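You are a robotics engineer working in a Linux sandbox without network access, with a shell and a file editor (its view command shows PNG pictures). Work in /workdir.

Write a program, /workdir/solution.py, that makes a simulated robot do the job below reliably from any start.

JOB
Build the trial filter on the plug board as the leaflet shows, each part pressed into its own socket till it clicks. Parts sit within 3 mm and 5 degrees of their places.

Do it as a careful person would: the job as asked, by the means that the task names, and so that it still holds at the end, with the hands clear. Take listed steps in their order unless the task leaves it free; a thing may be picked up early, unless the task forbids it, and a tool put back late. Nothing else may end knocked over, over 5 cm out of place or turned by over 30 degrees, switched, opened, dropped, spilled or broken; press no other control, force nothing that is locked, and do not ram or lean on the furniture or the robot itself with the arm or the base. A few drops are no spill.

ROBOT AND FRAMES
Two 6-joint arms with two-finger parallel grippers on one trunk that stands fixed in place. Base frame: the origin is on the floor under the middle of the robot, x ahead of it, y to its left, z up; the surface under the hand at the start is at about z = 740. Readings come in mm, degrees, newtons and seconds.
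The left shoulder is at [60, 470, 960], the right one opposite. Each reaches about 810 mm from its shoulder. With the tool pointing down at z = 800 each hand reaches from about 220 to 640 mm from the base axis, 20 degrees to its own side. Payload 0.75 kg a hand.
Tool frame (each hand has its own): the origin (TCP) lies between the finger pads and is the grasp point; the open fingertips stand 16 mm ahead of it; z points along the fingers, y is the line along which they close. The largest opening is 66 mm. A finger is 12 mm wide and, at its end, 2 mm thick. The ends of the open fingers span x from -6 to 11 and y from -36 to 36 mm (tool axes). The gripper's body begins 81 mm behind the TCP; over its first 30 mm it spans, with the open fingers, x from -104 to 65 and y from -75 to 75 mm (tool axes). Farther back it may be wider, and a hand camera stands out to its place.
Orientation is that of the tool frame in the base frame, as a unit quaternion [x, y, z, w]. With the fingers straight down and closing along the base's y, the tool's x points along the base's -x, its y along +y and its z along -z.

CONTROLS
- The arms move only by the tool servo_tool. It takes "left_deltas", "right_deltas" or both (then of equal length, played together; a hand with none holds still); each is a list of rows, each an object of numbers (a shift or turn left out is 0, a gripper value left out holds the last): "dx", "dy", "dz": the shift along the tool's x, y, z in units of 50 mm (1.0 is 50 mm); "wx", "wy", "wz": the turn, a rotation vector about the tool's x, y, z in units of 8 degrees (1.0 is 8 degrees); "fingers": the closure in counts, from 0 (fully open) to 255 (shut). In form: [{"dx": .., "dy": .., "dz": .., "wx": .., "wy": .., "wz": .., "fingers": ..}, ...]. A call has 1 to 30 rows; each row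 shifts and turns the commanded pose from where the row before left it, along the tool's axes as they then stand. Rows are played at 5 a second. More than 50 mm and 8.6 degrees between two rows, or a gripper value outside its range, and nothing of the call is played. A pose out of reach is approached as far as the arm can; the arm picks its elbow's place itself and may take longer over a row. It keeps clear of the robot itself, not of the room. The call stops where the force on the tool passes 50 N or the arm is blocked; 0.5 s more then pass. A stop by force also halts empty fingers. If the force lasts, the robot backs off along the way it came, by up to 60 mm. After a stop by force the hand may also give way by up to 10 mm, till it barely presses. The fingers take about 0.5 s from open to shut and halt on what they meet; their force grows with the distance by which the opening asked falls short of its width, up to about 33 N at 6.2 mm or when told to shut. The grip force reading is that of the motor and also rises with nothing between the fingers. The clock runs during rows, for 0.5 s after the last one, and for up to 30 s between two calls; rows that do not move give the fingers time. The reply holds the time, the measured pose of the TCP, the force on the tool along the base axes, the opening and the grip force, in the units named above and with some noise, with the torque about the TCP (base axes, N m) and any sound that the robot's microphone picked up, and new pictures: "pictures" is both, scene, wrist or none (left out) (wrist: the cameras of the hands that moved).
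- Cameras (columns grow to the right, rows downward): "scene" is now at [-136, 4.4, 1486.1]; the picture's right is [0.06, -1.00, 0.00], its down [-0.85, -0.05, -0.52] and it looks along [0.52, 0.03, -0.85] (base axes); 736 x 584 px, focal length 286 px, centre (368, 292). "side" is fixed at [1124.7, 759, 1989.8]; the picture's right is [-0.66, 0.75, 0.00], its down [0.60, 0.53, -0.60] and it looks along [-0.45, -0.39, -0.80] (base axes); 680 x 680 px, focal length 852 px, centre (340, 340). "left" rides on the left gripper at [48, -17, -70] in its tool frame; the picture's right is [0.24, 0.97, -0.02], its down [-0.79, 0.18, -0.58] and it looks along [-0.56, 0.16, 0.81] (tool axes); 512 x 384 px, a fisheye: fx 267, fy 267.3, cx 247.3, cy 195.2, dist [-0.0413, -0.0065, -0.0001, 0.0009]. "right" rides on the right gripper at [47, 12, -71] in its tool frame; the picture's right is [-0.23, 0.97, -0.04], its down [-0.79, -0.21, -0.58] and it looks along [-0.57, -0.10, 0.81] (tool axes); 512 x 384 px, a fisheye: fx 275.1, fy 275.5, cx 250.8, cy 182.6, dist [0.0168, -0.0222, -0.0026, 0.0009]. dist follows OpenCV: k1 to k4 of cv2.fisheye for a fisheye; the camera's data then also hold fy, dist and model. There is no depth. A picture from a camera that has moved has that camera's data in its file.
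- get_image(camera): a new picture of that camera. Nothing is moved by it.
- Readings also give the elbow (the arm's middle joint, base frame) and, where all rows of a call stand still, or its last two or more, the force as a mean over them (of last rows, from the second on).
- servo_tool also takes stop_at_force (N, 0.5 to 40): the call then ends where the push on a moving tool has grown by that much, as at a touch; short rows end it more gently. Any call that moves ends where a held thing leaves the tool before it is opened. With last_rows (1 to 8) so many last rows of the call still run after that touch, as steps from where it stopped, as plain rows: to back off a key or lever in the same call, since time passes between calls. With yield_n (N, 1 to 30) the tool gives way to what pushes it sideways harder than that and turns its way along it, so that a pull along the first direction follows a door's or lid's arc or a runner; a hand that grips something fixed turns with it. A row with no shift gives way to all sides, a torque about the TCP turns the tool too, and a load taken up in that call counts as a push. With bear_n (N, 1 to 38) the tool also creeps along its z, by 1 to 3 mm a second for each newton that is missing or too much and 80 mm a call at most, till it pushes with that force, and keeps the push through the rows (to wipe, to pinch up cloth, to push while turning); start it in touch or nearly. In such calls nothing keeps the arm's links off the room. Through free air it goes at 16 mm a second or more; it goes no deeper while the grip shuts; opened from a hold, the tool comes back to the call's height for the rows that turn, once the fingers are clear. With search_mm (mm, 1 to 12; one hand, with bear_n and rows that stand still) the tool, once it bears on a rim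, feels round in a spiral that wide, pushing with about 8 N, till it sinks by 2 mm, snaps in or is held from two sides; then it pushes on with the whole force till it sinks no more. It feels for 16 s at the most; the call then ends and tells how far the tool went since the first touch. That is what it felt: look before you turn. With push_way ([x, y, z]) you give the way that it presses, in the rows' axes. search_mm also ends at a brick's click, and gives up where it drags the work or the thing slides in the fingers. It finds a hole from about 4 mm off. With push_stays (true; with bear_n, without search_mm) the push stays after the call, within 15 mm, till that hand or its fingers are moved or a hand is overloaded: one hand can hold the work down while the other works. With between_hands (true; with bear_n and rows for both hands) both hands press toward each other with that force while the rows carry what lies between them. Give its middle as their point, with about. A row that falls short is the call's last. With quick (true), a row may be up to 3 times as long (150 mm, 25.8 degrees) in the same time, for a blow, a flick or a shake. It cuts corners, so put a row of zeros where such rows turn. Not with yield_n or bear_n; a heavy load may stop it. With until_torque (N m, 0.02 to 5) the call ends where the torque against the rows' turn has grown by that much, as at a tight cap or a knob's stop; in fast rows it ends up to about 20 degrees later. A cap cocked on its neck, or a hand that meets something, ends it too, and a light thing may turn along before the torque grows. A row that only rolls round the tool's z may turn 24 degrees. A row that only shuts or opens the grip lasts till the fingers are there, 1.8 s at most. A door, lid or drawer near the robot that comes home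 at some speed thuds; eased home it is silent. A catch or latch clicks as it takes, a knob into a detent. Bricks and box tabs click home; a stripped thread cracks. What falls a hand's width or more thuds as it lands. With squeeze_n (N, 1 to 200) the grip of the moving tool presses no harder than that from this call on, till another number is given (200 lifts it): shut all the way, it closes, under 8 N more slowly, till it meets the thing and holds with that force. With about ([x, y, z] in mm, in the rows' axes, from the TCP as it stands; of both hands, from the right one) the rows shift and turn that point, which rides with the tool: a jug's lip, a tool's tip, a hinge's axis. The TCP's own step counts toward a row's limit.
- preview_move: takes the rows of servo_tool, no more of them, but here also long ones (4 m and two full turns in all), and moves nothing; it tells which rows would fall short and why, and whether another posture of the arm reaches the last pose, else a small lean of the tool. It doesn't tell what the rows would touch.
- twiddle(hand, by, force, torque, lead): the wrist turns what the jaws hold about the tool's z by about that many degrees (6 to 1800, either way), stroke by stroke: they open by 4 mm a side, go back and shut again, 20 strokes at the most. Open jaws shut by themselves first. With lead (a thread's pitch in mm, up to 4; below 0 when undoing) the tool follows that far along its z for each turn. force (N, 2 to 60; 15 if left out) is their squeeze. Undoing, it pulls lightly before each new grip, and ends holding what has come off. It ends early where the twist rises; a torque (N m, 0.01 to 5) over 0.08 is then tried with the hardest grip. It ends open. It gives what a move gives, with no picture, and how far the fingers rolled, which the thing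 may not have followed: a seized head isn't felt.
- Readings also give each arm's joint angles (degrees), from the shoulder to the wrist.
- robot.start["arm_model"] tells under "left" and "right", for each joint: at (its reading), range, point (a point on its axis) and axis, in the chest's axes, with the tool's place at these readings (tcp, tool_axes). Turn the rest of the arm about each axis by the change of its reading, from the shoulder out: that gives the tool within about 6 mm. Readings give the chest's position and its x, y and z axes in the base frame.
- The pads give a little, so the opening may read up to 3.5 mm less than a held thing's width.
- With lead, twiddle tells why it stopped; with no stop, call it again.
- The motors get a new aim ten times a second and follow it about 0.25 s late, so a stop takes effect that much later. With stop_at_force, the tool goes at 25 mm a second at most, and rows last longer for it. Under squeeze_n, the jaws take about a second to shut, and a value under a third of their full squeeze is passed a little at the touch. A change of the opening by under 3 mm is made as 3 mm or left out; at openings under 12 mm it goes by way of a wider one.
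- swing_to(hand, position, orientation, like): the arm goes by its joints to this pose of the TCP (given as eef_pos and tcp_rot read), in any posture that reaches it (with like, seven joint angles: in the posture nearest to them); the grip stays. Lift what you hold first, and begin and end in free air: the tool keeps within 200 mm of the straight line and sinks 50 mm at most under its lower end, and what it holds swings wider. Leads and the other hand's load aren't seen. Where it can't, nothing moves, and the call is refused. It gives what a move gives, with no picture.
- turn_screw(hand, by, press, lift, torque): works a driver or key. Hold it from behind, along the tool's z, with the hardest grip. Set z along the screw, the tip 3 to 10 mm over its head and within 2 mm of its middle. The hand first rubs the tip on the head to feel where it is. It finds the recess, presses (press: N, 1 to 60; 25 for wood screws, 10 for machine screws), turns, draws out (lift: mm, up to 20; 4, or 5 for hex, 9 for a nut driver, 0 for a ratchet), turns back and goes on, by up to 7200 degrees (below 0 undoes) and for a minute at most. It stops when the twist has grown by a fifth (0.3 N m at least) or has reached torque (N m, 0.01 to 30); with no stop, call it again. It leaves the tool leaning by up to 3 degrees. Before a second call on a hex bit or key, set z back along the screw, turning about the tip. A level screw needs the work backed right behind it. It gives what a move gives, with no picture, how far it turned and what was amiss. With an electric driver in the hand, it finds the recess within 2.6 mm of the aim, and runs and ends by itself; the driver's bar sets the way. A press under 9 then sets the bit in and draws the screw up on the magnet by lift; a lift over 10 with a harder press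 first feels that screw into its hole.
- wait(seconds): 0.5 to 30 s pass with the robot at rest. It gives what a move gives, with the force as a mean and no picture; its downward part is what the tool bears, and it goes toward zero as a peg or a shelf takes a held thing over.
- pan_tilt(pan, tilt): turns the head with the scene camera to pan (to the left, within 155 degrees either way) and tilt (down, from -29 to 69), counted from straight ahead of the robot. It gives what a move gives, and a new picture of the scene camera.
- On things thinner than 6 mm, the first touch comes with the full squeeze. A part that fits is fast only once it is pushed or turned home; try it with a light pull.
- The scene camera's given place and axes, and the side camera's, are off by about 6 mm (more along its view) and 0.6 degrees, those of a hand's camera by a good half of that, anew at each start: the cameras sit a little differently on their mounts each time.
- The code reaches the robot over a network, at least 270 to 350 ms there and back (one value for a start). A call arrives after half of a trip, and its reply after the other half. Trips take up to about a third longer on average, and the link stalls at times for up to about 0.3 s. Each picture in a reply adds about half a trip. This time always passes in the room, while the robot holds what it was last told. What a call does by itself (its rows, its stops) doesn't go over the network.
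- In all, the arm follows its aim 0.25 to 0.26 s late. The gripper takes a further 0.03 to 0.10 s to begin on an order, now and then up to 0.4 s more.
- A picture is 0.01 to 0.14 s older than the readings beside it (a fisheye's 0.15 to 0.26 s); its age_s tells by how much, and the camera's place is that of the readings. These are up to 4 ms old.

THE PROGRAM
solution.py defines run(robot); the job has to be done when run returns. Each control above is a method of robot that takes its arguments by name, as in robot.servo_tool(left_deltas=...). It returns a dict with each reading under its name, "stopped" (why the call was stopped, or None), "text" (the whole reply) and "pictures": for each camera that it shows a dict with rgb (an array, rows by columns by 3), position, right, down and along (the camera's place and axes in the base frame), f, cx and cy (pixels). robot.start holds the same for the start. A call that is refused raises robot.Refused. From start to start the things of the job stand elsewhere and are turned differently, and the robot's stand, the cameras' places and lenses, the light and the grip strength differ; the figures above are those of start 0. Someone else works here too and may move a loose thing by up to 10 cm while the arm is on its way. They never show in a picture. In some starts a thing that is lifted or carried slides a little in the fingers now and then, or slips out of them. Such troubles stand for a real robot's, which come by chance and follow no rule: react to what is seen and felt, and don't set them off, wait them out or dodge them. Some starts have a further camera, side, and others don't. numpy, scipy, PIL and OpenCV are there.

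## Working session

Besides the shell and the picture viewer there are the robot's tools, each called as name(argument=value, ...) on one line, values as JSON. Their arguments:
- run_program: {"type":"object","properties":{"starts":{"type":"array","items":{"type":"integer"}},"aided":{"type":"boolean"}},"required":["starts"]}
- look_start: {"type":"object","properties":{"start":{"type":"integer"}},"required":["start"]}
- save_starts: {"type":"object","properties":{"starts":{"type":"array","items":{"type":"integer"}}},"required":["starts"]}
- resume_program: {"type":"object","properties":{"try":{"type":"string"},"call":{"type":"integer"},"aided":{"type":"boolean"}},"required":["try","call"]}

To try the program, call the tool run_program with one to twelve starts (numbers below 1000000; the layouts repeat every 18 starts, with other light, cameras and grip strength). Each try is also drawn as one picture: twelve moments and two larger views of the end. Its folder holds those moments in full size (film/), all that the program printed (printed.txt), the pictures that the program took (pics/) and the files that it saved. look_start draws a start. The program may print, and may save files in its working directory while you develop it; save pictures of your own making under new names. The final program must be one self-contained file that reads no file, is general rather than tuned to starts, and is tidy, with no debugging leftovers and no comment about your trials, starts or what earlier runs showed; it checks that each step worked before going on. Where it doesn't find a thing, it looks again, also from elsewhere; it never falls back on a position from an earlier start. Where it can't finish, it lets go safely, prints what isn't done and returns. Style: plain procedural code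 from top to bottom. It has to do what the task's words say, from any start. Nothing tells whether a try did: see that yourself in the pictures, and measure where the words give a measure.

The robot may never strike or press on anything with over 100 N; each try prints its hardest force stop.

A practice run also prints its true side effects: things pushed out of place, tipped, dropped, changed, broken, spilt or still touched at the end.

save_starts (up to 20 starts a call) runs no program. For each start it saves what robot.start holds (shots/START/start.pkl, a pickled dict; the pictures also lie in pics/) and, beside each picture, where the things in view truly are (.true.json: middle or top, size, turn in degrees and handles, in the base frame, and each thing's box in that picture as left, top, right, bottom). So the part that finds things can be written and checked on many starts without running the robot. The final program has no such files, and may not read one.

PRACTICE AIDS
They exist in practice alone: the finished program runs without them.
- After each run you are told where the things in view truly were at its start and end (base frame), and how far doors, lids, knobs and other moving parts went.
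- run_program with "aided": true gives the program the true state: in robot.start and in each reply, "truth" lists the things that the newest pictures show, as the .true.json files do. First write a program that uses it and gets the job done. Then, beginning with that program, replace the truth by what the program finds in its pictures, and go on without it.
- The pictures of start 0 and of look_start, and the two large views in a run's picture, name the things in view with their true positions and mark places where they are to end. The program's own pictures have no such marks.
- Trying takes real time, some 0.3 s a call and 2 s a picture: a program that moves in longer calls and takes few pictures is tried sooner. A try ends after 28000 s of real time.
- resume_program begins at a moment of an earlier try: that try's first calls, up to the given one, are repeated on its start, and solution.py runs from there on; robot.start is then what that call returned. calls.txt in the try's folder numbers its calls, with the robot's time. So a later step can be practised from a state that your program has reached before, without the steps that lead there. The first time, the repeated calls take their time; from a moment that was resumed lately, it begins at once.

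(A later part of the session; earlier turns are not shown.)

```bash
cd /workdir && cat src/a_geom.py src/b_kin.py src/c_board.py src/d_parts.py
```

```text
from types import SimpleNamespace

import cv2
import numpy as np
from scipy import ndimage
from scipy.optimize import linear_sum_assignment, minimize
from scipy.spatial.transform import Rotation

HANDS = ("left", "right")
X, Y, Z = np.eye(3)


# ---------------------------------------------------------------- poses (4 x 4, mm)

def first_of(items):
    return items[0]


def unit(v):
    v = np.asarray(v, float)
    return v / np.maximum(np.linalg.norm(v, axis=-1, keepdims=True), 1e-12)


def rotation(vector):
    return cv2.Rodrigues(np.asarray(vector, float))[0]


def turn(axis, degrees):
    return rotation(np.radians(degrees) * np.asarray(axis, float))


def rotation_vector(matrix):
    return Rotation.from_matrix(matrix[:3, :3]).as_rotvec()


def pose(axes=None, place=(0, 0, 0)):
    result = np.eye(4)
    if axes is not None:
        result[:3, :3] = axes
    result[:3, 3] = place
    return result


def inverse(frame):
    return pose(frame[:3, :3].T, -frame[:3, :3].T @ frame[:3, 3])


def apply(frame, points):
    return np.asarray(points, float) @ frame[:3, :3].T + frame[:3, 3]


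def shifted(frames, shifts):
    moved = np.array(frames, float)
    moved[..., :3, 3] += shifts
    return moved


def apart(a, b):
    """Distance (mm) and angle (degrees) between two poses."""
    cosine = (np.sum(a[:3, :3] * b[:3, :3]) - 1) / 2
    return np.linalg.norm(a[:3, 3] - b[:3, 3]), np.degrees(np.arccos(np.clip(cosine, -1, 1)))


def between(a, b, share):
    step = rotation_vector(a[:3, :3].T @ b[:3, :3])
    return pose(a[:3, :3] @ rotation(share * step), a[:3, 3] + share * (b[:3, 3] - a[:3, 3]))


def nudged(frame, step):
    """The pose shifted by step[:3] and turned about its own origin by step[3:] (radians)."""
    return pose(rotation(step[3:]) @ frame[:3, :3], frame[:3, 3] + step[:3])


# ---------------------------------------------------------------- cameras

def camera_pose(picture):
    axes = np.array([picture["right"], picture["down"], picture["along"]], float).T
    left, _, right = np.linalg.svd(axes)
    return pose(left @ right, picture["position"])


def lens_curve(picture, angle):
    k = picture["dist"]
    square = angle * angle
    return angle * (1 + square * (k[0] + square * (k[1] + square * (k[2] + square * k[3]))))


def project(picture, points):
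    """Pixels of points that are given in the camera's frame."""
    points = np.asarray(points, float)
    if picture.get("model") == "fisheye":
        radius = np.maximum(np.hypot(points[..., 0], points[..., 1]), 1e-9)
        scale = lens_curve(picture, np.minimum(np.arctan2(radius, points[..., 2]), 1.45)) / radius
    else:
        scale = 1 / np.maximum(points[..., 2], 1e-3)
    return np.stack([picture["cx"] + picture["f"] * scale * points[..., 0],
                     picture["cy"] + picture.get("fy", picture["f"]) * scale * points[..., 1]], -1)


def rays(picture, pixels):
    """Unit lines of sight of pixels, in the camera's frame."""
    pixels = np.asarray(pixels, float)
    u = (pixels[..., 0] - picture["cx"]) / picture["f"]
    v = (pixels[..., 1] - picture["cy"]) / picture.get("fy", picture["f"])
    if picture.get("model") != "fisheye":
        return unit(np.stack([u, v, np.ones_like(u)], -1))
    radius = np.maximum(np.hypot(u, v), 1e-9)
    angles = np.linspace(0, 1.45, 600)
    angle = np.interp(radius, np.maximum.accumulate(lens_curve(picture, angles)), angles)
    return np.stack([u / radius * np.sin(angle), v / radius * np.sin(angle), np.cos(angle)], -1)


def on_level(picture, camera, pixels, height):
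    """Where the pixels' lines of sight meet a level plane."""
    ways = rays(picture, pixels) @ camera[:3, :3].T
    return camera[:3, 3] + ways * ((height - camera[2, 3]) / np.minimum(ways[..., 2:], -1e-3))


def sample(image, pixels, outside=0):
    """The image's values at any array of pixels."""
    flat = np.asarray(pixels, np.float32).reshape(-1, 2)
    count = len(flat)
    flat = np.concatenate([flat, np.zeros((-count % 512 or 512, 2), np.float32)]).reshape(-1, 512, 2)
    values = cv2.remap(image, flat, None, cv2.INTER_LINEAR, borderValue=(outside,) * 4)
    return values.reshape((-1,) + image.shape[2:])[:count].reshape(np.shape(pixels)[:-1] + image.shape[2:])


def in_view(picture, pixels, margin=4):
    height, width = picture["rgb"].shape[:2]
    u, v = pixels[..., 0], pixels[..., 1]
    inside = (u > margin) & (u < width - 1 - margin) & (v > margin) & (v < height - 1 - margin)
    if picture.get("model") == "fisheye":
        inside &= np.hypot(u - picture["cx"], v - picture["cy"]) < 0.5 * width - margin
    return inside


def fit_pose(misses, start, prior, weight, spread, rounds=4):
    """The pose near a prior that makes misses(pose) small, outliers aside; and its information matrix."""
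    frame = start
    steps = np.diag([0.05] * 3 + [0.0005] * 3)
    for _ in range(rounds):
        miss = misses(frame)
        slope = np.array([(misses(nudged(frame, step)) - miss) / step.sum() for step in steps]).T
        trust = 1 / (1 + (miss / (2 * spread)) ** 2) ** 2 / spread ** 2
        known = slope.T @ (slope * trust[:, None])
        frame = nudged(frame, -np.linalg.solve(known + weight, slope.T @ (miss * trust) + weight @ offset(frame, prior)))
    return frame, known


def offset(frame, reference):
    """The step that nudges the reference onto the pose."""
    return np.r_[frame[:3, 3] - reference[:3, 3], cv2.Rodrigues(frame[:3, :3] @ reference[:3, :3].T)[0].ravel()]


def doubt(millimetres, degrees, axes=np.eye(3)):
    """The information matrix of a pose that is this uncertain along and about these axes."""
    both = np.kron(np.eye(2), axes)
    return both @ np.diag(1 / np.r_[np.ones(3) * millimetres, np.ones(3) * np.radians(degrees)] ** 2) @ both.T


# ---------------------------------------------------------------- the arms' geometry

UPPER_ARM = np.array([59.55, 0, 300.0])
FOREARM = 300.0
HAND_LENGTH = 199.7
STIFFNESS = 1000 * np.array([150, 200, 330, 58, 140, 14])  # N mm per radian
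# By how many degrees each joint trails its aim: per N m of weight, by friction, and by friction per N m.
DRAG = np.array([[0, 0.15, 0], [0.1, 0.45, 0.06], [0.1, 0.35, 0.03], [0.1, 0.1, 0], [0.1, 0.2, 0], [0, 0.25, 0]])
DRAG_DOUBT = np.array([[0, 0.1, 0], [0.15, 0.25, 0.05], [0.15, 0.2, 0.04], [0.3, 0.1, 0], [0.5, 0.15, 0], [0, 0.15, 0]])


def roll(angle):
    c, s = np.cos(angle), np.sin(angle)
    return np.array([[c, -s, 0], [s, c, 0], [0, 0, 1]])


def pitch(angle):
    c, s = np.cos(angle), np.sin(angle)
    return np.array([[c, 0, s], [0, 1, 0], [-s, 0, c]])


def chain(arm, joints):
    """The tool's pose, and a point and the axis of each joint, at these angles (radians)."""
    side, shoulder = arm.side, arm.shoulder
    waist = roll(side * joints[0])
    elbow = shoulder + waist @ pitch(joints[1]) @ UPPER_ARM
    forearm = waist @ pitch(joints[1] + joints[2]) @ roll(side * joints[3])
    wrist = elbow + FOREARM * forearm[:, 2]
    hand = forearm @ pitch(joints[4]) @ roll(side * joints[5])
    points = np.array([shoulder, shoulder, elbow, wrist, wrist, wrist])
    axes = np.array([side * Z, waist[:, 1], waist[:, 1], side * forearm[:, 2], forearm[:, 1], side * hand[:, 2]])
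    return pose(hand, wrist + HAND_LENGTH * hand[:, 2]), points, axes


def forward(arm, joints):
    return chain(arm, joints)[0]


def backward(arm, tools):
    """Joint angles for one pose of the tool or many, with the elbow up and the wrist bent downward."""
    wrist = tools[..., :3, 3] - HAND_LENGTH * tools[..., :3, 2] - arm.shoulder
    x, y, z = wrist.reshape(-1, 3).T
    upper, crook = np.linalg.norm(UPPER_ARM), np.arctan2(UPPER_ARM[0], UPPER_ARM[2])
    span = np.clip(np.sqrt(x * x + y * y + z * z), 20, upper + FOREARM - 1e-6)
    heading = np.arctan2(y, x)
    lean = (np.arctan2(np.hypot(x, y), z) - crook
            - np.arccos((upper ** 2 + span ** 2 - FOREARM ** 2) / (2 * upper * span)))
    bend = crook + np.arccos((span ** 2 - upper ** 2 - FOREARM ** 2) / (2 * upper * FOREARM))
    forearm = Rotation.from_euler("ZY", np.c_[heading, lean + bend]).as_matrix()
    rest = forearm.transpose(0, 2, 1) @ tools[..., :3, :3].reshape(-1, 3, 3)
    twist, spin = np.arctan2(rest[:, 1, 2], rest[:, 0, 2]), np.arctan2(rest[:, 2, 1], -rest[:, 2, 0])
    nod = np.arccos(np.clip(rest[:, 2, 2], -1, 1))
    joints = np.c_[arm.side * heading, lean, bend, arm.side * twist, nod, arm.side * spin]
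    return joints.reshape(tools.shape[:-2] + (6,))


def read_tool(reply, name):
    return pose(Rotation.from_quat(reply[name + "_tcp_rot"]).as_matrix(), reply[name + "_eef_pos"])


def new_arm(start, name):
    """An arm: base maps its readings to the board's frame, zero holds its joints' offsets."""
    model = start["arm_model"][name]
    shoulder = np.array(start["chest position"]) + np.array(model["point"][1]) @ np.array(start["chest axes"])
    arm = SimpleNamespace(name=name, side=np.sign(model["axis"][0][2]), shoulder=shoulder,
                          base=np.eye(4), zero=np.zeros(6), views=[], gap=start[name + "_finger_gap"],
                          lens=start["pictures"][name], part=None, dropped=False, adrift=True, ways=np.zeros(6),
                          skids={"pick": np.zeros(2), "plug": np.array([0.7, 0])},
                          drag=DRAG.copy(), drag_scatter=np.array([np.diag(row ** 2) for row in DRAG_DOUBT]))
    tool = read_tool(start, name)
    arm.joints = arm.aim = backward(arm, tool)
    arm.mount = arm.stated_mount = inverse(tool) @ camera_pose(arm.lens)
    arm.stated_base = arm.base
    return arm


def tool_at(arm, joints=None):
    """The tool's true pose in the board's frame, at these readings or the latest ones."""
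    return arm.base @ forward(arm, (arm.joints if joints is None else joints) + arm.zero)


def joints_for(arm, tool):
    return backward(arm, inverse(arm.base) @ tool) - arm.zero


def levers(points, axes, place):
    """How a frame at a place shifts and turns for turns about these axes (6 x n)."""
    return np.hstack([np.cross(axes, place - points), axes]).T


def joint_levers(arm, joints, place):
    _, points, axes = chain(arm, joints + arm.zero)
    return levers(apply(arm.base, points), axes @ arm.base[:3, :3].T, place)


def calibrate(arm, rounds):
    """Fits the arm's base, its joints' offsets and its camera's mount to all its views of the board."""
    prior = 1 / np.r_[15, 15, 15, np.radians([0.4, 0.4, 3]),
                      np.radians([0.01, 0.5, 0.5, 2.5, 2.5, 4]), 3, 3, 3, np.radians([0.4, 0.4, 0.4])] ** 2
    for _ in range(rounds):
        hub = pose(place=arm.shoulder)
        known = np.diag(prior)
        pull = -prior * np.r_[offset(arm.base @ hub, arm.stated_base @ hub), arm.zero,
                              offset(arm.mount, arm.stated_mount)]
        for joints, seen, scatter in arm.views:
            tool = tool_at(arm, joints)
            camera = tool @ arm.mount
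            by_joints = joint_levers(arm, joints, camera[:3, 3])
            slope = np.hstack([np.eye(6, 3), levers(apply(arm.base, arm.shoulder), np.eye(3), camera[:3, 3]),
                               by_joints, np.kron(np.eye(2), tool[:3, :3])])
            weight = np.linalg.inv(scatter + by_joints @ by_joints.T * np.radians(0.035) ** 2)
            miss = offset(seen, camera)
            if len(arm.views) > 7:
                weight = weight / (1 + miss @ weight @ miss / 30)
            known += slope.T @ weight @ slope
            pull += slope.T @ weight @ miss
        step = np.linalg.solve(known, pull)
        arm.base = nudged(arm.base @ hub, step[:6]) @ inverse(hub)
        arm.zero = arm.zero + step[6:12]
        arm.mount = nudged(arm.mount, step[12:])


# ---------------------------------------------------------------- the plug board

# Board frame: x to the reader's right, y away from the reader, z up from the printed face.
BOARD_BOX = (-225.0, 225.0, -137.0, 97.0)
ROUGH_BOARD_HEIGHT = 767.0  # in the base frame; only for the first look, the hands' cameras then measure it
# The leaflet's step, the part, and the socket's x, y and turn.
SOCKETS = [
    (2, "fuse", -180, 66, 0), (2, "large choke", -60, 66, 0),
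    (2, "small choke", 60, 66, 0), (2, "line link", 180, 66, 0),
    (2, "neutral link", -180, -66, 0), (2, "large choke", -60, -66, 0),
    (2, "small choke", 60, -66, 0), (2, "neutral link", 180, -66, 0),
    (3, "earth link", -180, -112, 0), (3, "ferrite", -60, -112, 0),
    (3, "earth link", 60, -112, 0), (3, "earth link", 180, -112, 0),
    (3, "varistor", -144, 0, 90), (3, "resistor", -96, 0, 90),
    (3, "film capacitor", -24, 0, 90), (3, "film capacitor", 96, 0, 90),
    (3, "4.7 nF capacitor", 24, 22, 90), (3, "4.7 nF capacitor", 24, -22, 90),
    (3, "1 nF capacitor", 144, 22, 90), (3, "1 nF capacitor", 144, -22, 90),
]
SEATS = [pose(turn(Z, angle), (x, y, 0)) for _, _, x, y, angle in SOCKETS]
PIN_OFFSET = 9.5
PAD_HALF = 14.5
HOLES = np.concatenate([apply(seat, [(-PIN_OFFSET, 0, 0), (PIN_OFFSET, 0, 0)]) for seat in SEATS])
# The printed wires, from end to end.
WIRES = np.array(
    [(x + 17, y, x + 103, y) for x in (-180, -60, 60) for y in (66, -66, -112)]
    + [(x, y, x + 8, y) for x in (-205, 197) for y in (66, -66, -112)]
    + [(x, a, x, b) for x in (-144, -96, -24, 96) for a, b in ((17, 63), (-63, -26))]
    + [(x, a, x, b) for x in (24, 144) for a, b in ((48, 63), (-63, -48))]
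    + [(x, -109, x, -2) for x in (2, 120)] + [(x, 0.26, x + 17, 0.26) for x in (4, 123)]) + (0.26, -0.26, 0.26, -0.26)


def in_holes(frame):
    """Whether a part in this pose stands with both its pins in holes."""
    pins = apply(frame, [(-PIN_OFFSET, 0, 0), (PIN_OFFSET, 0, 0)])
    return frame[2, 2] > 0.9 and np.linalg.norm((pins[:, None] - HOLES)[..., :2], axis=2).min(1).max() < 4


def board_print():
    """The board's print in shades of grey, a pixel to a millimetre, with the origin in the middle."""
    image = np.full((1600, 2400), 0.45, np.float32)

    def pixel(x, y):
        return int(1200 + 4 * x), int(800 + 4 * y)

    cv2.rectangle(image, pixel(*BOARD_BOX[::2]), pixel(*BOARD_BOX[1::2]), 1.0, -1)
    for wire in WIRES:
        cv2.line(image, pixel(*wire[:2]), pixel(*wire[2:]), 0.3, 7)
    for x, y, _ in (seat[:3, 3] for seat in SEATS):
        cv2.rectangle(image, pixel(x - PAD_HALF, y - PAD_HALF), pixel(x + PAD_HALF, y + PAD_HALF), 0.75, -1)
    for x, y, _ in HOLES:
        cv2.circle(image, pixel(x, y), 12, 0.2, -1)
    return cv2.resize(image, None, fx=0.25, fy=0.25, interpolation=cv2.INTER_AREA)


BOARD_PRINT = board_print()


def level_grid(box, step, height=0.0):
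    """Points of a level grid; rows run along y and columns along x."""
    x, y = np.meshgrid(np.arange(box[0], box[1], step), np.arange(box[2], box[3], step))
    return np.stack([x, y, np.full(x.shape, height)], -1)


def band_pass(image, fine, coarse):
    return cv2.GaussianBlur(image, (0, 0), fine) - cv2.GaussianBlur(image, (0, 0), coarse)


def shade(picture):
    return np.log(picture["rgb"].astype(np.float32).mean(2) + 25)


def find_board(picture, height):
    """The board's rough pose in the base frame from a far picture, and how well it matches."""
    step = 3.0
    grid = level_grid((0, 950, -750, 750), step, height)
    view = sample(shade(picture), project(picture, apply(inverse(camera_pose(picture)), grid)), 4.0)
    view = np.clip(band_pass(view, 0.7, 6), -0.15, 0.15)
    patch = level_grid((-270, 271, -270, 271), step)
    soft = cv2.GaussianBlur(BOARD_PRINT, (0, 0), 1.5)
    best = (-1, None)
    for angle in np.arange(-180, 180, 1.5):
        local = patch @ turn(Z, angle)
        wanted = np.clip(band_pass(np.log(sample(soft, local[..., :2] + (300, 200), 0.45)), 0.7, 6), -0.15, 0.15)
        _, score, _, (column, row) = cv2.minMaxLoc(cv2.matchTemplate(view, wanted, cv2.TM_CCORR))
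        score /= np.sum(wanted ** 2)
        if score > best[0]:
            best = (score, pose(turn(Z, angle), grid[row + len(patch) // 2, column + len(patch) // 2]))
    return best[1], best[0]


def board_stripes():
    """Dark stripes of the print: their middles, the ways across them, and their widths."""
    stripes = []
    for wire in WIRES:
        a, b = np.r_[wire[:2], 0], np.r_[wire[2:], 0]
        for middle in np.linspace(a, b, int(np.linalg.norm(b - a) / 9) + 3)[1:-1]:
            stripes.append([*middle, *np.cross(unit(b - a), Z), 1.8])
    for hole in HOLES:
        stripes += [[*hole, *unit(way), 4.0] for way in (X, Y, X + Y, X - Y)]
    for seat in SEATS:
        stripes.append([*seat[:3, 3], *seat[:3, 1], 2 * PAD_HALF])
        stripes += [[*apply(seat, (0, y, 0)), *seat[:3, 0], 2 * PAD_HALF] for y in (-11, 11)]
    stripes = np.array(stripes)
    return stripes[:, :3], stripes[:, 3:6], stripes[:, 6]


STRIPES = board_stripes()


def match_stripes(picture, grey, camera, reach):
    """Finds the stripes within reach (pixels) of where this camera pose expects them."""
    middle, across, width = STRIPES
    view = inverse(camera)
    pixel = project(picture, apply(view, middle))
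    lengthwise = unit(project(picture, apply(view, middle + np.cross(across, Z))) - pixel)
    normal = lengthwise[:, ::-1] * (1, -1)
    scale = np.abs(np.sum((project(picture, apply(view, middle + across)) - pixel) * normal, 1))
    keep = in_view(picture, pixel, 6) & (scale > 0.3)
    middle, across, width, normal, scale, lengthwise = (
        values[keep] for values in (middle, across, width, normal, scale, lengthwise))
    shifts = np.arange(-reach, reach + 0.1, 0.5)
    half = np.maximum(width * scale / 2, 1.3)

    def profile(extra):
        lengths = (shifts + extra[:, None]) / scale[:, None]
        pixels = project(picture, apply(view, middle[:, None] + lengths[..., None] * across[:, None]))
        return sum(sample(grey, pixels + k * lengthwise[:, None], 3.0) for k in (-1, 0, 1)) / 3

    falling = profile(-half - 1.3) - profile(-half + 1.3)
    rising = profile(half + 1.3) - profile(half - 1.3)
    strength = np.sqrt(np.maximum(falling, 0) * np.maximum(rising, 0))
    shift, peak, index = peaks(strength, shifts)
    rows = np.arange(len(index))
    even = np.abs(falling - rising)[rows, index] < 0.7 * peak
    found = (peak > 0.05) & even & (np.abs(shift) < reach - 0.4)
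    seen = project(picture, apply(view, middle + (shift / scale)[:, None] * across))
    return middle[found], seen[found], normal[found]


def peaks(curves, shifts):
    """Where each row peaks, between the samples; its height; and the nearest sample."""
    index = np.clip(curves.argmax(1), 1, len(shifts) - 2)
    a, b, c = (curves[np.arange(len(index)), index + k] for k in (-1, 0, 1))
    fine = np.clip(0.5 * (c - a) / np.maximum(2 * b - a - c, 1e-9), -1, 1)
    return shifts[index] + fine * (shifts[1] - shifts[0]), b, index


def rough_cameras(picture, grey, camera):
    """Camera poses round the given one under which the board's print matches best."""
    step, reach = 2.0, 22
    soft = cv2.GaussianBlur(BOARD_PRINT, (0, 0), 1)
    wanted = np.log(sample(soft, level_grid((-240, 240, -152, 112), step)[..., :2] + (300, 200)))
    wanted = np.clip(band_pass(wanted, 1.2, 5), -0.12, 0.12)
    grid = level_grid(np.array([-240, 240, -152, 112]) + step * reach * np.array([-1, 1, -1, 1]), step)
    found = []
    for rise in (-16, 0, 16):
        for lean in [np.zeros(3)] + [sign * axis for axis in (X, Y, Z, X + Y, X - Y) for sign in (1, -1)]:
            trial = nudged(camera, np.r_[0, 0, rise, np.radians(3) * lean])
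            pixels = project(picture, apply(inverse(trial), grid))
            view = np.clip(band_pass(sample(grey, pixels), 1.2, 5), -0.12, 0.12)
            view *= cv2.erode(in_view(picture, pixels).astype(np.uint8), np.ones((15, 15)))
            _, score, _, corner = cv2.minMaxLoc(cv2.matchTemplate(view, wanted, cv2.TM_CCORR))
            found.append((score, shifted(trial, np.r_[step * (reach - np.array(corner)), 0])))
    return [trial for _, trial in sorted(found, key=lambda item: -item[0])[:4]]


def camera_over_board(picture, guess, rough=False):
    """The camera's pose in the board's frame, its information matrix and the count of matches."""
    grey = shade(picture)
    best = (guess, np.zeros((6, 6)), 0)
    for camera in rough_cameras(picture, grey, guess) if rough else [guess]:
        for reach, spread in ((12, 3), (8, 1.5), (5, 0.8), (3, 0.4), (3, 0.25)):
            points, seen, normal = match_stripes(picture, grey, camera, reach)

            def misses(trial):
                return np.sum((project(picture, apply(inverse(trial), points)) - seen) * normal, 1)

            camera, known = fit_pose(misses, camera, guess, doubt(15, 3) if rough else doubt(3, 0.8), spread)
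        count = np.sum(np.abs(misses(camera)) < 0.45)
        if count > max(best[2], 24 if rough else 17, 0.62 * len(points)):
            best = (camera, known, count)
    return best


# ---------------------------------------------------------------- the shapes of parts and fingers

TABLE = -25.0
WIDE_OPEN = 66.0
# A finger's sections in the tool's frame: z, the span in x, and the thickness.
FINGER = np.array([(-75, -21, 23, 28), (-50, -21, 23, 28), (-5, -9, 12.5, 9.8), (16, -2.5, 8.5, 1.6)])
WIDTH, THICKNESS, PIN_LENGTH = 34.0, 17.0, 15.0


def block(x, y, z):
    """The corners of a box with these spans."""
    return np.array([(a, b, c) for a in x for b in y for c in z], float)


def disc(diameter, thickness, top, rounding=0.45):
    """A disc with a rounded rim that stands on edge, with its axis along y."""
    rim = min(rounding * thickness, diameter / 2)
    rings = [(diameter / 2 - rim * (1 - np.cos(a)), np.sign(a) * (thickness / 2 - rim) + rim * np.sin(a))
             for a in np.radians([-80, -25, 25, 80])]
    return np.array([(radius * np.sin(a), y, top - diameter / 2 + radius * np.cos(a))
                     for a in np.arange(16) * np.pi / 8 for radius, y in rings])


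def rod(diameter, length, top):
    return disc(diameter, length, top, 0.04)[:, [1, 0, 2]]


# Part frame: the origin between the pins on the plug's underside, x through the pins, z up.
# For each kind, the height of its plug and the component on top of it.
SHAPES = {
    "fuse": (18, rod(5.5, 20, 25)), "resistor": (18, rod(6, 18, 25)), "ferrite": (18, rod(10, 24.5, 30)),
    "large choke": (18, disc(30, 11, 48.5)), "small choke": (18, disc(21.5, 8, 40)),
    "varistor": (18, disc(20, 4, 40)), "film capacitor": (18, block((-13, 13), (-5, 5), (18, 37))),
    "4.7 nF capacitor": (18, disc(14, 4, 34)), "1 nF capacitor": (18, disc(10, 4, 30)),
    "line link": (28, None), "neutral link": (28, None), "earth link": (28, None),
}
PINS = [block((x - 1.7, x + 1.7), (-1.5, 1.5), (-PIN_LENGTH, 0)) for x in (-PIN_OFFSET, PIN_OFFSET)]


def plug(kind, grown=0.0):
    x, y = WIDTH / 2 + grown, THICKNESS / 2 + grown
    return block((-x, x), (-y, y), (-grown, SHAPES[kind][0] + grown))


def solids_of(kind):
    return [*PINS, plug(kind)] + ([] if SHAPES[kind][1] is None else [SHAPES[kind][1]])


def top_of(kind):
    return solids_of(kind)[-1][:, 2].max()


def fingers(gap, grown=0.0):
    """The two fingers as convex solids in the tool's frame."""
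    one = np.concatenate([block((low - grown, high + grown), (gap / 2, gap / 2 + thick + grown), (z + grown,))
                          for z, low, high, thick in FINGER])
    return [one, one * (1, -1, 1)]


def silhouette(picture, view, solid):
    """The pixels round a convex solid, in order."""
    points = apply(view, solid)
    ahead = unit(points.mean(0))
    across = unit(np.cross(ahead, X + 0.1 * Y))
    flat = points @ np.array([across, np.cross(ahead, across)]).T / np.maximum(points @ ahead, 0.1)[:, None]
    ring = points[cv2.convexHull(flat.astype(np.float32), returnPoints=False).ravel()]
    fine = np.linspace(ring, np.roll(ring, -1, 0), 8, endpoint=False, axis=1)
    return project(picture, fine.reshape(-1, 3))


def covered(picture, view, solids):
    """Which pixels show these convex solids."""
    mask = np.zeros(picture["rgb"].shape[:2], np.uint8)
    for solid in solids:
        if apply(view, solid)[:, 2].max() > 0:
            cv2.fillPoly(mask, [np.round(8 * silhouette(picture, view, solid)).astype(np.int32)], 1, shift=3)
    return mask > 0


def clear_view(picture):
    """Which pixels of a hand's picture show something other than its own fingers."""
    height, width = picture["rgb"].shape[:2]
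    pixels = np.stack(np.meshgrid(np.arange(width), np.arange(height)), -1)
    own = covered(picture, inverse(picture["pose"]) @ picture["tool"], fingers(max(picture["gap"], 42), 2))
    return (in_view(picture, pixels, 1) & ~own).astype(np.float32)
```

```bash
cd /workdir && cat src/e_see.py
```

```text
# ---------------------------------------------------------------- fitting a part's outline to pictures

ROUNDING = 1.8
RIM, CREASE, PIN, COMPONENT = range(4)
EDGE_WEIGHTS = np.array([1, 0.3, 1, 1])
LYING = np.array([X, Z, -Y]).T
ON_END = np.array([Z, X, Y]).T
RESTING = doubt((4, 4, 0.15), (0.2, 0.2, 8))
# The tones of each plug and its component, against the grey of the board's pads.
COLOURS = {
    "fuse": ((0, -0.04, 0.08), (0.05, -0.15, -0.15)),
    "resistor": ((0.28, 0.11, -0.03), (0.15, -0.28, -0.35)),
    "ferrite": ((-0.03, -0.01, -0.15), (-0.05, -0.03, -1.0)),
    "large choke": ((-0.03, -0.03, -1.18), (-0.2, -0.37, -0.83)),
    "small choke": ((0.29, 0.53, -0.45), (0.1, -0.75, -0.45)),
    "varistor": ((1.03, -0.13, -0.68), None),
    "film capacitor": ((0.07, -0.86, -0.21), None),
    "4.7 nF capacitor": ((-0.75, 0, -0.56), (-0.5, 0.25, -0.35)),
    "1 nF capacitor": ((0.47, -0.54, -0.34), None),
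    "line link": ((0.3, -0.33, -0.7), None),
    "neutral link": ((-0.5, 0.48, -0.57), None),
    "earth link": ((-0.72, -0.51, -0.61), None),
}


def plug_edges(height):
    """Points along the axes of a plug's rounded edges, their ways, and the normals of the faces beside them."""
    half = np.array([WIDTH, THICKNESS, height]) / 2 - ROUNDING
    rows = []
    for way, a, b in ((X, Y, Z), (Y, Z, X), (Z, X, Y)):
        length = half @ way - 1.2
        rows += [(half * (i * a + j * b) + along * way + height / 2 * Z, way, i * a, j * b)
                 for i in (-1, 1) for j in (-1, 1) for along in np.linspace(-length, length, int(length / 2.4) + 1)]
    return np.array(rows).transpose(1, 0, 2)


EDGES = {height: plug_edges(height) for height in (18, 28)}
PIN_POINTS = np.array([(x, 0, z) for x in (-PIN_OFFSET, PIN_OFFSET) for z in (-4, -8, -12)])
LABEL = block(np.arange(-10, 11, 2.5), (THICKNESS / 2,), (2.8, 7.5, 9, 10.5, 15.2)).reshape(-1, 5, 3)


def behind(eye, points, solid, margin=0.0):
    """Which points the box round a solid hides from the eye."""
    with np.errstate(divide="ignore", invalid="ignore"):
        low, high = ((corner - eye) / (points - eye) for corner in (solid.min(0) - margin, solid.max(0) + margin))
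    return np.maximum(np.minimum(low, high).max(-1), 0) < np.minimum(np.maximum(low, high).min(-1), 1)


def rim_of(solid, eye, count):
    """Points spread round what an eye sees of a convex solid, and their outward ways."""
    ahead = unit(solid.mean(0) - eye)
    side = unit(np.cross(ahead, X + 0.013 * Y))
    flat = (solid @ np.array([side, np.cross(ahead, side)]).T).astype(np.float32)
    ring = solid[cv2.convexHull(flat, returnPoints=False).ravel()]
    sides = np.roll(ring, -1, 0) - ring
    lengths = np.r_[0, np.cumsum(np.linalg.norm(np.cross(sides, ahead), axis=1))]
    marks = np.interp((np.arange(count) + 0.5) / count, lengths / lengths[-1], np.arange(len(lengths)))
    index = marks.astype(int)
    return ring[index] + (marks % 1)[:, None] * sides[index], unit(np.cross(sides[index], ahead))


def outline(kind, eye):
    """The edges of a part that an eye sees: points, outward ways and what they belong to."""
    height, component = SHAPES[kind]
    points, ways, first, second = EDGES[height]
    sight = unit(eye - points)
    facing = np.sort([np.sum(sight * first, 1), np.sum(sight * second, 1)], 0)
    normals = unit(np.cross(ways, sight))
    normals *= np.where(np.sum(normals * (first + second), 1) < 0, -1, 1)[:, None]
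    groups = np.where(facing[0] > 0, CREASE, RIM)
    points = points + ROUNDING * np.where(groups[:, None] == RIM, normals, unit(first + second))
    keep = (facing[1] > 0) & ((facing[0] <= 0) | (facing[0] > 0.22))
    if component is not None:
        keep &= ~behind(eye, points, component) & ~(behind(points - 60 * sight, points, component) & (groups == RIM))
    pieces = [(points[keep], normals[keep], groups[keep])]
    across = unit(np.cross(Z, eye - PIN_POINTS))
    extras = [(PIN_POINTS + 1.6 * way, way, PIN) for way in (across, -across)]
    if component is not None:
        extras.append((*rim_of(component, eye, 16), COMPONENT))
    for points, normals, group in extras:
        keep = ~behind(eye, points, plug(kind), 1.0)
        pieces.append((points[keep], normals[keep], np.full(keep.sum(), group)))
    return [np.concatenate(values) for values in zip(*pieces)]


def tones_of(rgb):
    """Colours as redness, blueness and brightness, in which a change of light is only a shift."""
    mix = np.array([[1, -1, 0], [0, -1, 1], [1 / 3, 1 / 3, 1 / 3]], np.float32)
    return np.log(cv2.GaussianBlur(rgb.astype(np.float32), (0, 0), 0.5) + 12) @ mix.T


def edges_of(tones):
    """For each pixel, how clearly an edge runs through it, as a vector at twice the angle of its normal."""
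    dx, dy = (cv2.Sobel(tones, cv2.CV_32F, *order) / 8 for order in ((1, 0), (0, 1)))
    xx, yy, xy = (np.sum(a * b, 2) for a, b in ((dx, dx), (dy, dy), (dx, dy)))
    usual = (xx + yy + 0.01 ** 2) * (cv2.GaussianBlur(xx + yy, (0, 0), 2.5) + 0.02 ** 2)
    return np.dstack([xx - yy, 2 * xy]) / np.sqrt(usual)[..., None]


def doubled(normals):
    x, y = normals.T
    return np.c_[x * x - y * y, 2 * x * y]


def contrast(a, b):
    square = (a - b) ** 2 @ np.array([1, 1, 0.7], np.float32)
    return square / (square + 0.16 ** 2)


def likeness(tones, colour, leeway=1.0):
    """How well these tones can be lit or shaded faces of one colour."""
    slack = leeway * (0.1 + 0.2 * np.linalg.norm(colour[..., :2], axis=-1))
    return np.exp(-0.5 * ((tones - colour) ** 2 @ np.array([1, 1, 0.05], np.float32)) / slack ** 2)


def colour_costs(tones, usual):
    """How unlike a usual colour these tones are; cameras differ most in how strong they show it."""
    def tamed(values):
        return values / (1 + np.linalg.norm(values[..., :2], axis=-1, keepdims=True) * (1, 1, 0))

    return np.sum(((tamed(tones) - tamed(np.array(usual))) / (0.065, 0.075, 0.19)) ** 2, -1)


def rough_scores(picture, kind, frame, shifts):
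    """How well a part's colours fit a picture, from 0 to 1, at this pose with each of these shifts."""
    view = inverse(picture["pose"]) @ frame
    eye = inverse(view)[:3, 3]
    points, normals, groups = outline(kind, eye)
    depth = max(1.5, np.linalg.norm(eye) / 160)
    places = project(picture, apply(inverse(picture["pose"]), frame[:3, 3] + np.r_[[np.zeros(3)], shifts]))
    moves = (places[1:] - places[0])[:, None]
    pixels = project(picture, apply(view, [points - depth * normals, points + depth * normals]))[:, None] + moves
    inside, outside = sample(picture["tones"], pixels) - picture["grey"]
    rim, pin, top = groups == RIM, groups == PIN, groups == COMPONENT
    colour = np.median(inside[:, rim], 1, keepdims=True)
    plug_tone, top_tone = COLOURS[kind]
    fits = contrast(inside, outside)
    fits[:, groups <= CREASE] *= likeness(inside[:, groups <= CREASE], colour)
    fits[:, rim] *= 1 - 0.5 * likeness(outside[:, rim], colour)
    fits[:, top] *= 0.2 + 0.8 * likeness(inside[:, top], np.array(top_tone) if top_tone else colour, 1.4)
    beyond = sample(picture["tones"], project(picture, apply(view, points[pin] - (3.2 + depth) * normals[pin])) + moves)
    beyond = beyond - picture["grey"]
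    fits[:, pin] = np.minimum(fits[:, pin], contrast(inside[:, pin], beyond))
    fits[:, pin] *= 1 - 0.7 * contrast(0.6 * beyond, 0.6 * outside[:, pin])
    seen = sample(picture["clear"], pixels[1]) * EDGE_WEIGHTS[groups]
    scores = np.sum(fits * seen, 1) / np.maximum(seen.sum(1), 0.5 * len(points))
    if abs(unit(eye)[1]) > 0.4:
        label = sample(picture["tones"], project(picture, apply(view, LABEL * (1, np.sign(eye[1]), 1))) + moves[:, None])
        lettering = np.abs(label[:, :, 1:-1, 2] - label[:, :, (0, -1), 2].mean(2, keepdims=True)).mean(2)
        margins = np.abs(label[:, :, 0, 2] - label[:, :, -1, 2])
        scores *= 0.7 + 0.3 * np.clip((np.median(lettering, 1) - 0.5 * margins.mean(1)) / 0.05, 0, 1)
    else:
        scores *= 0.9
    return scores - 0.08 * np.log1p(colour_costs(colour[:, 0] + 0.1 * Z, plug_tone) / 6)


def fine_scores(picture, kind, frame, shifts):
    """The same, but it also counts whether the picture's edges run along the part's."""
    view = inverse(picture["pose"])
    points, normals, groups = outline(kind, inverse(view @ frame)[:3, 3])
    points, beside = apply(view @ frame, [points, points + 0.3 * normals])
    across = unit(project(picture, beside) - project(picture, points))
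    pixels = project(picture, points + (shifts @ view[:3, :3].T)[:, None])
    fits = np.max([np.sum(sample(picture["edges"], pixels + k * across) * doubled(across), 2) for k in (-1, 0, 1)], 0)
    seen = sample(picture["clear"], pixels) * EDGE_WEIGHTS[groups]
    sharpness = np.sum(np.minimum(fits, 1) * seen, 1) / np.maximum(seen.sum(1), 0.5 * len(points))
    return 0.7 * rough_scores(picture, kind, frame, shifts) + 0.55 * sharpness - 0.22


def centred(kind, axes, place):
    """The pose of a part with the middle of its plug at this place."""
    return pose(axes, place) @ pose(place=-SHAPES[kind][0] / 2 * Z)


def middle_of(kind, frame):
    return apply(frame, SHAPES[kind][0] / 2 * Z)


def spun(kind, frame, angle):
    return centred(kind, turn(Z, angle) @ frame[:3, :3], middle_of(kind, frame))


def best_pose(pictures, kind, frames, shifts, scorer):
    """The best of these poses with any of these shifts."""
    scores = np.mean([[scorer(picture, kind, frame, shifts) for frame in frames] for picture in pictures], 0)
    i, j = np.unravel_index(scores.argmax(), scores.shape)
    return shifted(frames[i], shifts[j])


def score_of(pictures, kind, frame):
    """How well a part fits the two pictures that it fits best; something may hide it in others."""
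    return np.mean(sorted(fine_scores(picture, kind, frame, np.zeros((1, 3)))[0] for picture in pictures)[-2:])


def plug_colour(pictures, kind, frame):
    """The colour of the plug's face that is turned most to each camera, clear of its label."""
    half = np.array([WIDTH, THICKNESS, SHAPES[kind][0]]) / 2
    grid = block(*[(-1, -0.5, 0, 0.5, 1)] * 3)
    colours = []
    for picture in pictures:
        view = inverse(picture["pose"]) @ frame
        sight = unit(inverse(view)[:3, 3] - half * Z) * (0.7, 1, 0.7)
        axis = np.abs(sight).argmax()
        rim = grid[(grid[:, axis] == np.sign(sight[axis])) & (np.sum(np.abs(grid) == 1, 1) > 1)]
        pixels = project(picture, apply(view, rim * (half - 2.6 * (np.arange(3) != axis)) + half * Z))
        colours.append(np.median(sample(picture["tones"], pixels), 0) - picture["grey"])
    return np.median(colours, 0)


def match_edges(picture, kind, frame, reach):
    """Finds the plug's edges within reach (mm) of where this pose has them."""
    view = inverse(picture["pose"]) @ frame
    points, normals, groups = outline(kind, inverse(view)[:3, 3])
    pixels = project(picture, apply(view, points))
    across = project(picture, apply(view, points + normals)) - pixels
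    scale = np.linalg.norm(across, axis=1).mean()
    across = unit(across)
    steps = np.arange(-int(2 * reach * scale) - 5, int(2 * reach * scale) + 6) / 2
    lines = pixels[:, None] + steps[:, None] * across[:, None]
    sideways = (across[:, ::-1] * (1, -1))[:, None] * 0.8 * scale
    tones = sum(sample(picture["tones"], lines + k * sideways) for k in (-1, 0, 1)) / 3 - picture["grey"]
    strength = np.sqrt((tones[:, 5:-1] - tones[:, 1:-5]) ** 2 @ (1, 1, 0.5))
    like = likeness(tones, plug_colour([picture], kind, frame))
    trust = np.where(groups[:, None] == RIM, like[:, :-6] * (1 - 0.6 * like[:, 6:]), 1)
    trust = trust * np.exp(-0.5 * (steps[3:-3] / steps[-4]) ** 2)
    ridge = strength >= ndimage.maximum_filter1d(strength, 3, axis=1)
    index = np.argmax(ridge * np.sqrt(strength) * trust, 1)
    shift, peak, _ = peaks(strength * (np.abs(np.arange(strength.shape[1]) - index[:, None]) < 2), steps[3:-3])
    found = pixels + shift[:, None] * across
    keep = (peak > 0.05) & (np.abs(shift) < steps[-4] - 0.3) & (sample(picture["clear"], found) > 0.9)
    return points[keep], found[keep], (across * np.array([1, 0.5, 0.4, 0.4])[groups, None])[keep]


def refine(pictures, kind, frame, weight, prior=None):
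    """The pose near this one whose edges fit the pictures best; weight tells how firm the prior is."""
    prior = frame if prior is None else prior
    views = [inverse(picture["pose"]) for picture in pictures]
    for reach, spread in ((3, 1.5), (2, 0.9), (1.2, 0.7)):
        matches = [match_edges(picture, kind, frame, reach) for picture in pictures]

        def misses(trial):
            return np.concatenate([np.sum((project(picture, apply(view @ trial, points)) - found) * across, 1)
                                   for picture, view, (points, found, across) in zip(pictures, views, matches)])

        frame, _ = fit_pose(misses, frame, prior, weight, spread, rounds=3)
    return frame


def refine_resting(pictures, kind, frame):
    """The pose near this one, at the same level, that fits the pictures best, after its score."""
    shifts = level_grid((-3, 3.1, -3, 3.1), 0.75).reshape(-1, 3)
    frame = best_pose(pictures, kind, [spun(kind, frame, angle) for angle in (-6, -3, 0, 3, 6)], shifts, fine_scores)
    exact = refine(pictures, kind, frame, RESTING)
    return max((score_of(pictures, kind, exact), exact), (score_of(pictures, kind, frame) - 0.03, frame), key=first_of)


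# ---------------------------------------------------------------- seeing a part between the fingers

PIN_SHAPE = np.array([(radius * np.cos(a), radius * np.sin(a), z) for a in np.arange(12) * np.pi / 6
                      for z, radius in ((0, 1.8), (-11.5, 1.85), (-14, 1.4), (-15.3, 0.8))])


def close_outline(kind, eye):
    """A part's edges as seen from near by, with the pins' tips: points, outward ways and weights."""
    points, normals, groups = outline(kind, eye)
    weights = np.array([3, 1.5, 0, 0.7])[groups] * np.where((groups <= CREASE) & (np.abs(normals[:, 0]) > 0.7), 0.4, 1)
    pieces = [(points, normals, weights)]
    for x in (-PIN_OFFSET, PIN_OFFSET):
        points, normals = rim_of(PIN_SHAPE + x * X, eye, 40)
        keep = ~behind(eye, points, plug(kind), 0.7)
        pieces.append((points[keep], normals[keep], np.where(points[keep, 2] < -13.5, 2.0, 1.0)))
    return [np.concatenate(values) for values in zip(*pieces)]


def held_pose(picture, kind, expected):
    """The pose of a held part, which may have slid and swung between the pads, after its score."""
    edges, view, eye = picture["edges"], inverse(picture["pose"]), picture["pose"][:3, 3]
    pinch, across = apply(picture["tool"], PINCH), picture["tool"][:3, 1]
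    ahead = unit(expected[:3, 3] - eye)
    axes = np.array([across, unit(np.cross(ahead, across)), ahead])

    def swung(angle):
        return pose(turn(across, angle), pinch) @ pose(place=-pinch) @ expected

    def scores(shape, angle, slides):
        points, normals, weights = shape
        local = apply(view @ swung(angle), [points, points + 0.3 * normals])
        wanted = doubled(unit(project(picture, local[1]) - project(picture, local[0]))) * weights[:, None] / weights.sum()
        fits = np.sum(sample(edges, project(picture, local[0] + (slides @ axes @ view[:3, :3].T)[:, None])) * wanted, (1, 2))
        return fits - 0.035 * np.log1p(slides ** 2 @ (2, 2, 8)) - 0.02 * np.log1p((angle / 2.5) ** 2)

    grid, trials = block((-1, -0.5, 0, 0.5, 1), np.arange(-10, 10.1, 0.5), (-9, -6, -3, 0, 3, 6, 9)), []
    for angle in range(-30, 31, 2):
        shape = close_outline(kind, apply(inverse(swung(angle)), eye))
        values = scores(shape, angle, grid)
        trials.append((values.max(), shape, np.r_[grid[values.argmax()], angle]))
    best = (-np.inf, None)
    for _, shape, start in sorted(trials, key=first_of)[-4:]:
        fit = minimize(lambda values: -scores(shape, values[3], values[None, :3])[0], start, method="Nelder-Mead",
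                       options={"initial_simplex": start + np.eye(5, 4) * (0.3, 0.3, 1, 1), "xatol": 0.02})
        best = max(best, (-fit.fun, shifted(swung(fit.x[3]), fit.x[:3] @ axes)), key=first_of)
    return best


# ---------------------------------------------------------------- finding the things on the bench

BENCH_BOX = (-580.0, 580.0, -216.0, 390.0)
RACK_SIZE = np.array([110.0, 280.0, 21.5])
LEAFLET_WIDTH = 420.0
FAINT, SURE = 0.25, 0.55


def within(box, points, margin=0.0):
    x, y = points[..., 0], points[..., 1]
    return (x > box[0] - margin) & (x < box[1] + margin) & (y > box[2] - margin) & (y < box[3] + margin)


def tones_at(picture, points):
    pixels = project(picture, apply(inverse(picture["pose"]), points))
    return sample(picture["tones"], pixels[sample(picture["clear"], pixels) > 0.9])


def develop(job, picture):
    """Gives a picture its tones, edges and clear pixels, and the tone that the board's grey has in its light."""
    picture["tones"] = tones_of(picture["rgb"])
    picture["edges"], picture["clear"] = edges_of(picture["tones"]), clear_view(picture)
    bench = level_grid(BENCH_BOX, 10, TABLE)
    mat = tones_at(picture, bench[~within((-240, 240, -150, 999), bench) & within(BENCH_BOX, bench, -12)])
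    pads = tones_at(picture, np.concatenate([apply(seat, block((-8, 0, 8), (-11, 11), (0,))) for seat in SEATS]))
    picture["pads"] = np.median(pads, 0) if len(pads) > 30 else None
    picture["mat"] = np.median(mat[mat[:, 0] < np.percentile(mat[:, 0], 15) + 0.1], 0) if len(mat) > 30 else job.mat + 5.3 * Z
    picture["grey"] = (picture["mat"] - job.mat).astype(np.float32)


def view_quality(picture, points):
    """How closely and how steeply a picture shows these points; 0 where it doesn't."""
    local = apply(inverse(picture["pose"]), points)
    rise = np.maximum(picture["pose"][2, 3] - points[..., 2], 0)
    return sample(picture["clear"], project(picture, local)) * 300 * rise / np.sum(local ** 2, -1)


def best_views(pictures, place, count):
    ring = place + block((-20, 0, 20), (-20, 0, 20), (0,))
    quality = np.array([np.mean(view_quality(picture, ring) ** 0.25) for picture in pictures])
    return [pictures[i] for i in np.argsort(-quality)[:count] if quality[i] > max(0.5, 0.8 * quality.max())]


def bench_map(pictures, grid):
    """The tones of a level grid, each point from the pictures that show it best; and where it is seen."""
    total, weights = np.zeros(grid.shape), np.full(grid.shape[:2] + (1,), 1e-12)
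    for picture in pictures:
        weight = view_quality(picture, grid)[..., None] ** 5
        total += weight * (sample(picture["tones"], project(picture, apply(inverse(picture["pose"]), grid))) - picture["grey"])
        weights += weight
    return (total / weights).astype(np.float32), weights[..., 0] > 0.2 ** 5


def find_oblong(pale, grid, half, allowed, angles, open_back=False):
    """The pose of the pale oblong of this size with mat round it."""
    step = grid[0, 1, 0] - grid[0, 0, 0]
    reach = step * int((np.hypot(*half) + 15) / step)
    patch = level_grid((-reach, reach + 1, -reach, reach + 1), step)
    best = (-np.inf, None)
    for angle in angles:
        local = (patch @ turn(Z, angle))[..., :2]
        out = np.max(np.abs(local) - half, -1)
        wanted = np.clip(-out / step, -1, 1) * np.where(out < -14, 0.2, out < 14) * (local[..., 1] < (16 - half[1] if open_back else np.inf))
        score = np.where(allowed, cv2.filter2D(pale - 0.5, -1, wanted.astype(np.float32)), -np.inf)
        if score.max() > best[0]:
            best = (score.max(), pose(turn(Z, angle), grid.reshape(-1, 3)[score.argmax()] * (1, 1, 0) + TABLE * Z))
    return best[1]


def find_furniture(job, pictures):
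    """Finds the two racks and the foot of the leaflet."""
    def pale(grid):
        tones, seen = bench_map(pictures, grid)
        greyness = 1 - tones[..., :2] @ job.mat[:2] / (job.mat[:2] @ job.mat[:2])
        return (np.clip(2 * greyness - 0.5, 0, 1) * (tones[..., 2] > -0.6) * seen).astype(np.float32)

    grid = level_grid(BENCH_BOX, 2.0, TABLE + RACK_SIZE[2])
    image = pale(grid) * ~within(BOARD_BOX, grid, 6)
    job.racks = [find_oblong(image, grid, RACK_SIZE[:2] / 2, (side * grid[..., 0] > 275) & (grid[..., 1] < 150),
                             np.arange(-40, 40.1, 1)) for side in (-1, 1)]
    grid = level_grid(BENCH_BOX, 3.0, TABLE)
    image = pale(grid) * ~within(BOARD_BOX, grid, 12)
    job.leaflet = find_oblong(image, grid, np.array([LEAFLET_WIDTH / 2, 25]), within((-150, 150, 125, 320), grid),
                              np.arange(-30, 30.1, 1), open_back=True) @ pose(place=-25 * Y)


def on_rack(job, points, margin=0.0):
    box = np.repeat(RACK_SIZE[:2] / 2, 2) * (-1, 1, -1, 1)
    return np.any([within(box, apply(inverse(rack), points), margin) for rack in job.racks], 0)


def ground(job, place, margin=0.0):
    """The height of what lies under a place."""
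    if within(BOARD_BOX, place, margin):
        return 0.0
    return TABLE + RACK_SIZE[2] * on_rack(job, place, margin)


def blots(job, pictures, kinds):
    """For each kind, the places where its colour stands out from the mat, the racks or the board."""
    found = {kind: [] for kind in kinds}
    for height in (TABLE + 15, 14):
        grid = level_grid(np.add(BENCH_BOX, (0, 0, -14, 0)), 2.0, height)
        tones, seen = bench_map(pictures, grid)
        if height < 0:
            oddness = (tones - job.mat) ** 2 @ (1, 1, 0.12)
            seen &= ~within(BOARD_BOX, grid, 4) & ~on_rack(job, grid, 4)
            seen &= ~within((-LEAFLET_WIDTH / 2, LEAFLET_WIDTH / 2, 6, 400), apply(inverse(job.leaflet), grid), 12)
        else:
            seen &= within(BOARD_BOX, grid, 3) | on_rack(job, grid, 3)
            blank = within(BOARD_BOX, grid, -6) & np.all([~within((x, x, y, y), grid, PAD_HALF + 7) for _, _, x, y, _ in SOCKETS], 0)
            paper = np.median(tones[blank & seen], 0) if np.any(blank & seen) else np.zeros(3)
            oddness = np.where(blank, 2 * (tones - paper) ** 2 @ (1, 1, 0.3), (tones + 0.05 * Z) ** 2 @ (1, 1, 0.3))
        weight = seen * oddness / (oddness + 0.04) * np.where(within(BENCH_BOX, grid, -4), 1, 0.3)
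        for kind in kinds:
            match = np.exp(-colour_costs(tones, COLOURS[kind][0]) / 14)
            image = cv2.GaussianBlur(weight * match, (0, 0), 3.5)
            image -= np.maximum(*(ndimage.grey_opening(image, size) for size in ((1, 45), (45, 1))))
            tops = (image == ndimage.maximum_filter(image, 15)) & (image > 0.08)
            found[kind] += zip(image[tops], grid[tops])
    return {kind: [place for _, place in sorted(items, key=lambda item: -item[0])] for kind, items in found.items()}


def stances(job, kind, place):
    """The ways in which a part can rest at a place: lists of poses, each after whether it is a rare way."""
    def all_round(axes, height, sweep=360):
        return [centred(kind, turn(Z, angle) @ axes, (*place[:2], height)) @ pose(place=-extra * (1 - axes[2, 2] ** 2) * Z)
                for angle in range(0, sweep, 10)]

    floor, half = ground(job, place), SHAPES[kind][0] / 2
    extra = 0 if COLOURS[kind][1] else 0.3 * (top_of(kind) - 2 * half)
    ways = [(False, all_round(LYING, floor + THICKNESS / 2)), (True, all_round(ON_END, floor + WIDTH / 2))]
    if floor > TABLE:
        ways.append((False, all_round(np.eye(3), floor + half, 180)))
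    if SHAPES[kind][1] is None:
        ways.append((True, all_round(turn(X, 180), floor + half, 180)))
    return ways


def sighting(job, pictures, kind, place, up=None, enough=SURE):
    """The pose near a place in which a part fits the pictures best, after its score; up may name its upright axis."""
    views = best_views(pictures, place, 3)
    shifts = level_grid((-15.75, 16, -15.75, 16), 2.25).reshape(-1, 3)
    best = (0, None)
    for rare, frames in stances(job, kind, place):
        if not views or (rare and best[0] > enough) or (up is not None and abs(frames[0][2, :3] @ up) < 0.6):
            continue
        score, frame = refine_resting(views, kind, best_pose(views[:2], kind, frames, shifts, rough_scores))
        if frame[2, 2] > 0.9 and within(BOARD_BOX, place) and not in_holes(frame):
            continue
        angles = () if score < 0.15 else (90, 180, 270) if SHAPES[kind][1] is None and frame[2, 2] < 0.9 else (180,)
        best = max([best, (score, frame)] + [refine_resting(views, kind, spun(kind, frame, angle)) for angle in angles], key=first_of)
    return best


def leaning(job, pictures, kind, place):
    """The pose near a place that fits pictures from several sides best, where a part may lean on something."""
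    best = sighting(job, pictures, kind, place, enough=1)
    best = (best[0] + 0.06, best[1])
    for picture in pictures:
        seed = sighting(job, [picture], kind, place)[1] if best[0] < 0.75 else None
        if seed is None:
            continue
        middle = middle_of(kind, seed)
        sight = (picture["pose"][:3, 3] - middle) / (picture["pose"][2, 3] - middle[2])
        rises = np.arange(ground(job, middle, -25) + 8, ground(job, middle, 25) + 40, 3) - middle[2]
        shifts = (level_grid((-5, 6, -5, 6), 2.5)[..., None, :] + rises[:, None] * sight).reshape(-1, 3)
        frames = [centred(kind, rotation(np.radians(lean)) @ seed[:3, :3], middle)
                  for lean in block(np.arange(-48, 49, 16), np.arange(-48, 49, 16), (-12, 0, 12)) if np.hypot(*lean[:2]) < 52]
        frame = best_pose(pictures, kind, frames, shifts, rough_scores)
        for _ in range(2):
            frame = refine(pictures, kind, frame, doubt(3, 8))
        best = max(best, (score_of(pictures, kind, frame), frame), key=first_of)
    return best


def sightings(job, pictures, kinds, taken=()):
    """Finds a part for each of these kinds, away from places that are taken: (score, pose) or (0, None)."""
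    def near(place, others):
        return [i for i, other in enumerate(others) if np.linalg.norm((place - other)[:2]) < 19]

    def owner(spot):
        return max((score, kind) for (kind, other), (score, _) in found.items() if other == spot)

    spots, found = [], {}
    queues = {kind: [place for place in places if not near(place, taken)]
              for kind, places in blots(job, pictures, sorted(set(kinds))).items()}
    for rank in range(14):
        for kind, places in queues.items():
            owners = [owner(spot) for spot in range(len(spots))]
            own = [place for place, (score, other) in zip(spots, owners) if other == kind and score > SURE + 0.05]
            known = [place for place, (score, _) in zip(spots, owners) if score > SURE + 0.15]
            if not places or (len(own) >= kinds.count(kind) and rank > kinds.count(kind)):
                continue
            place = places.pop(0)
            if near(place, own + known * (rank >= kinds.count(kind))):
                continue
            score, frame = sighting(job, pictures, kind, place)
            if score > FAINT and not near(middle_of(kind, frame), taken):
                place = middle_of(kind, frame)
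                spots += [] if near(place, spots) else [place]
                key = kind, near(place, spots)[0]
                found[key] = max(found.get(key, (0, None)), (score, frame), key=first_of)
    table = [[found.get((kind, spot), (0, None)) for spot in range(len(spots) + len(kinds))] for kind in kinds]
    rows, columns = linear_sum_assignment([[-score ** 2 for score, _ in row] for row in table])
    return [table[row][column] for row, column in zip(rows, columns)]
```

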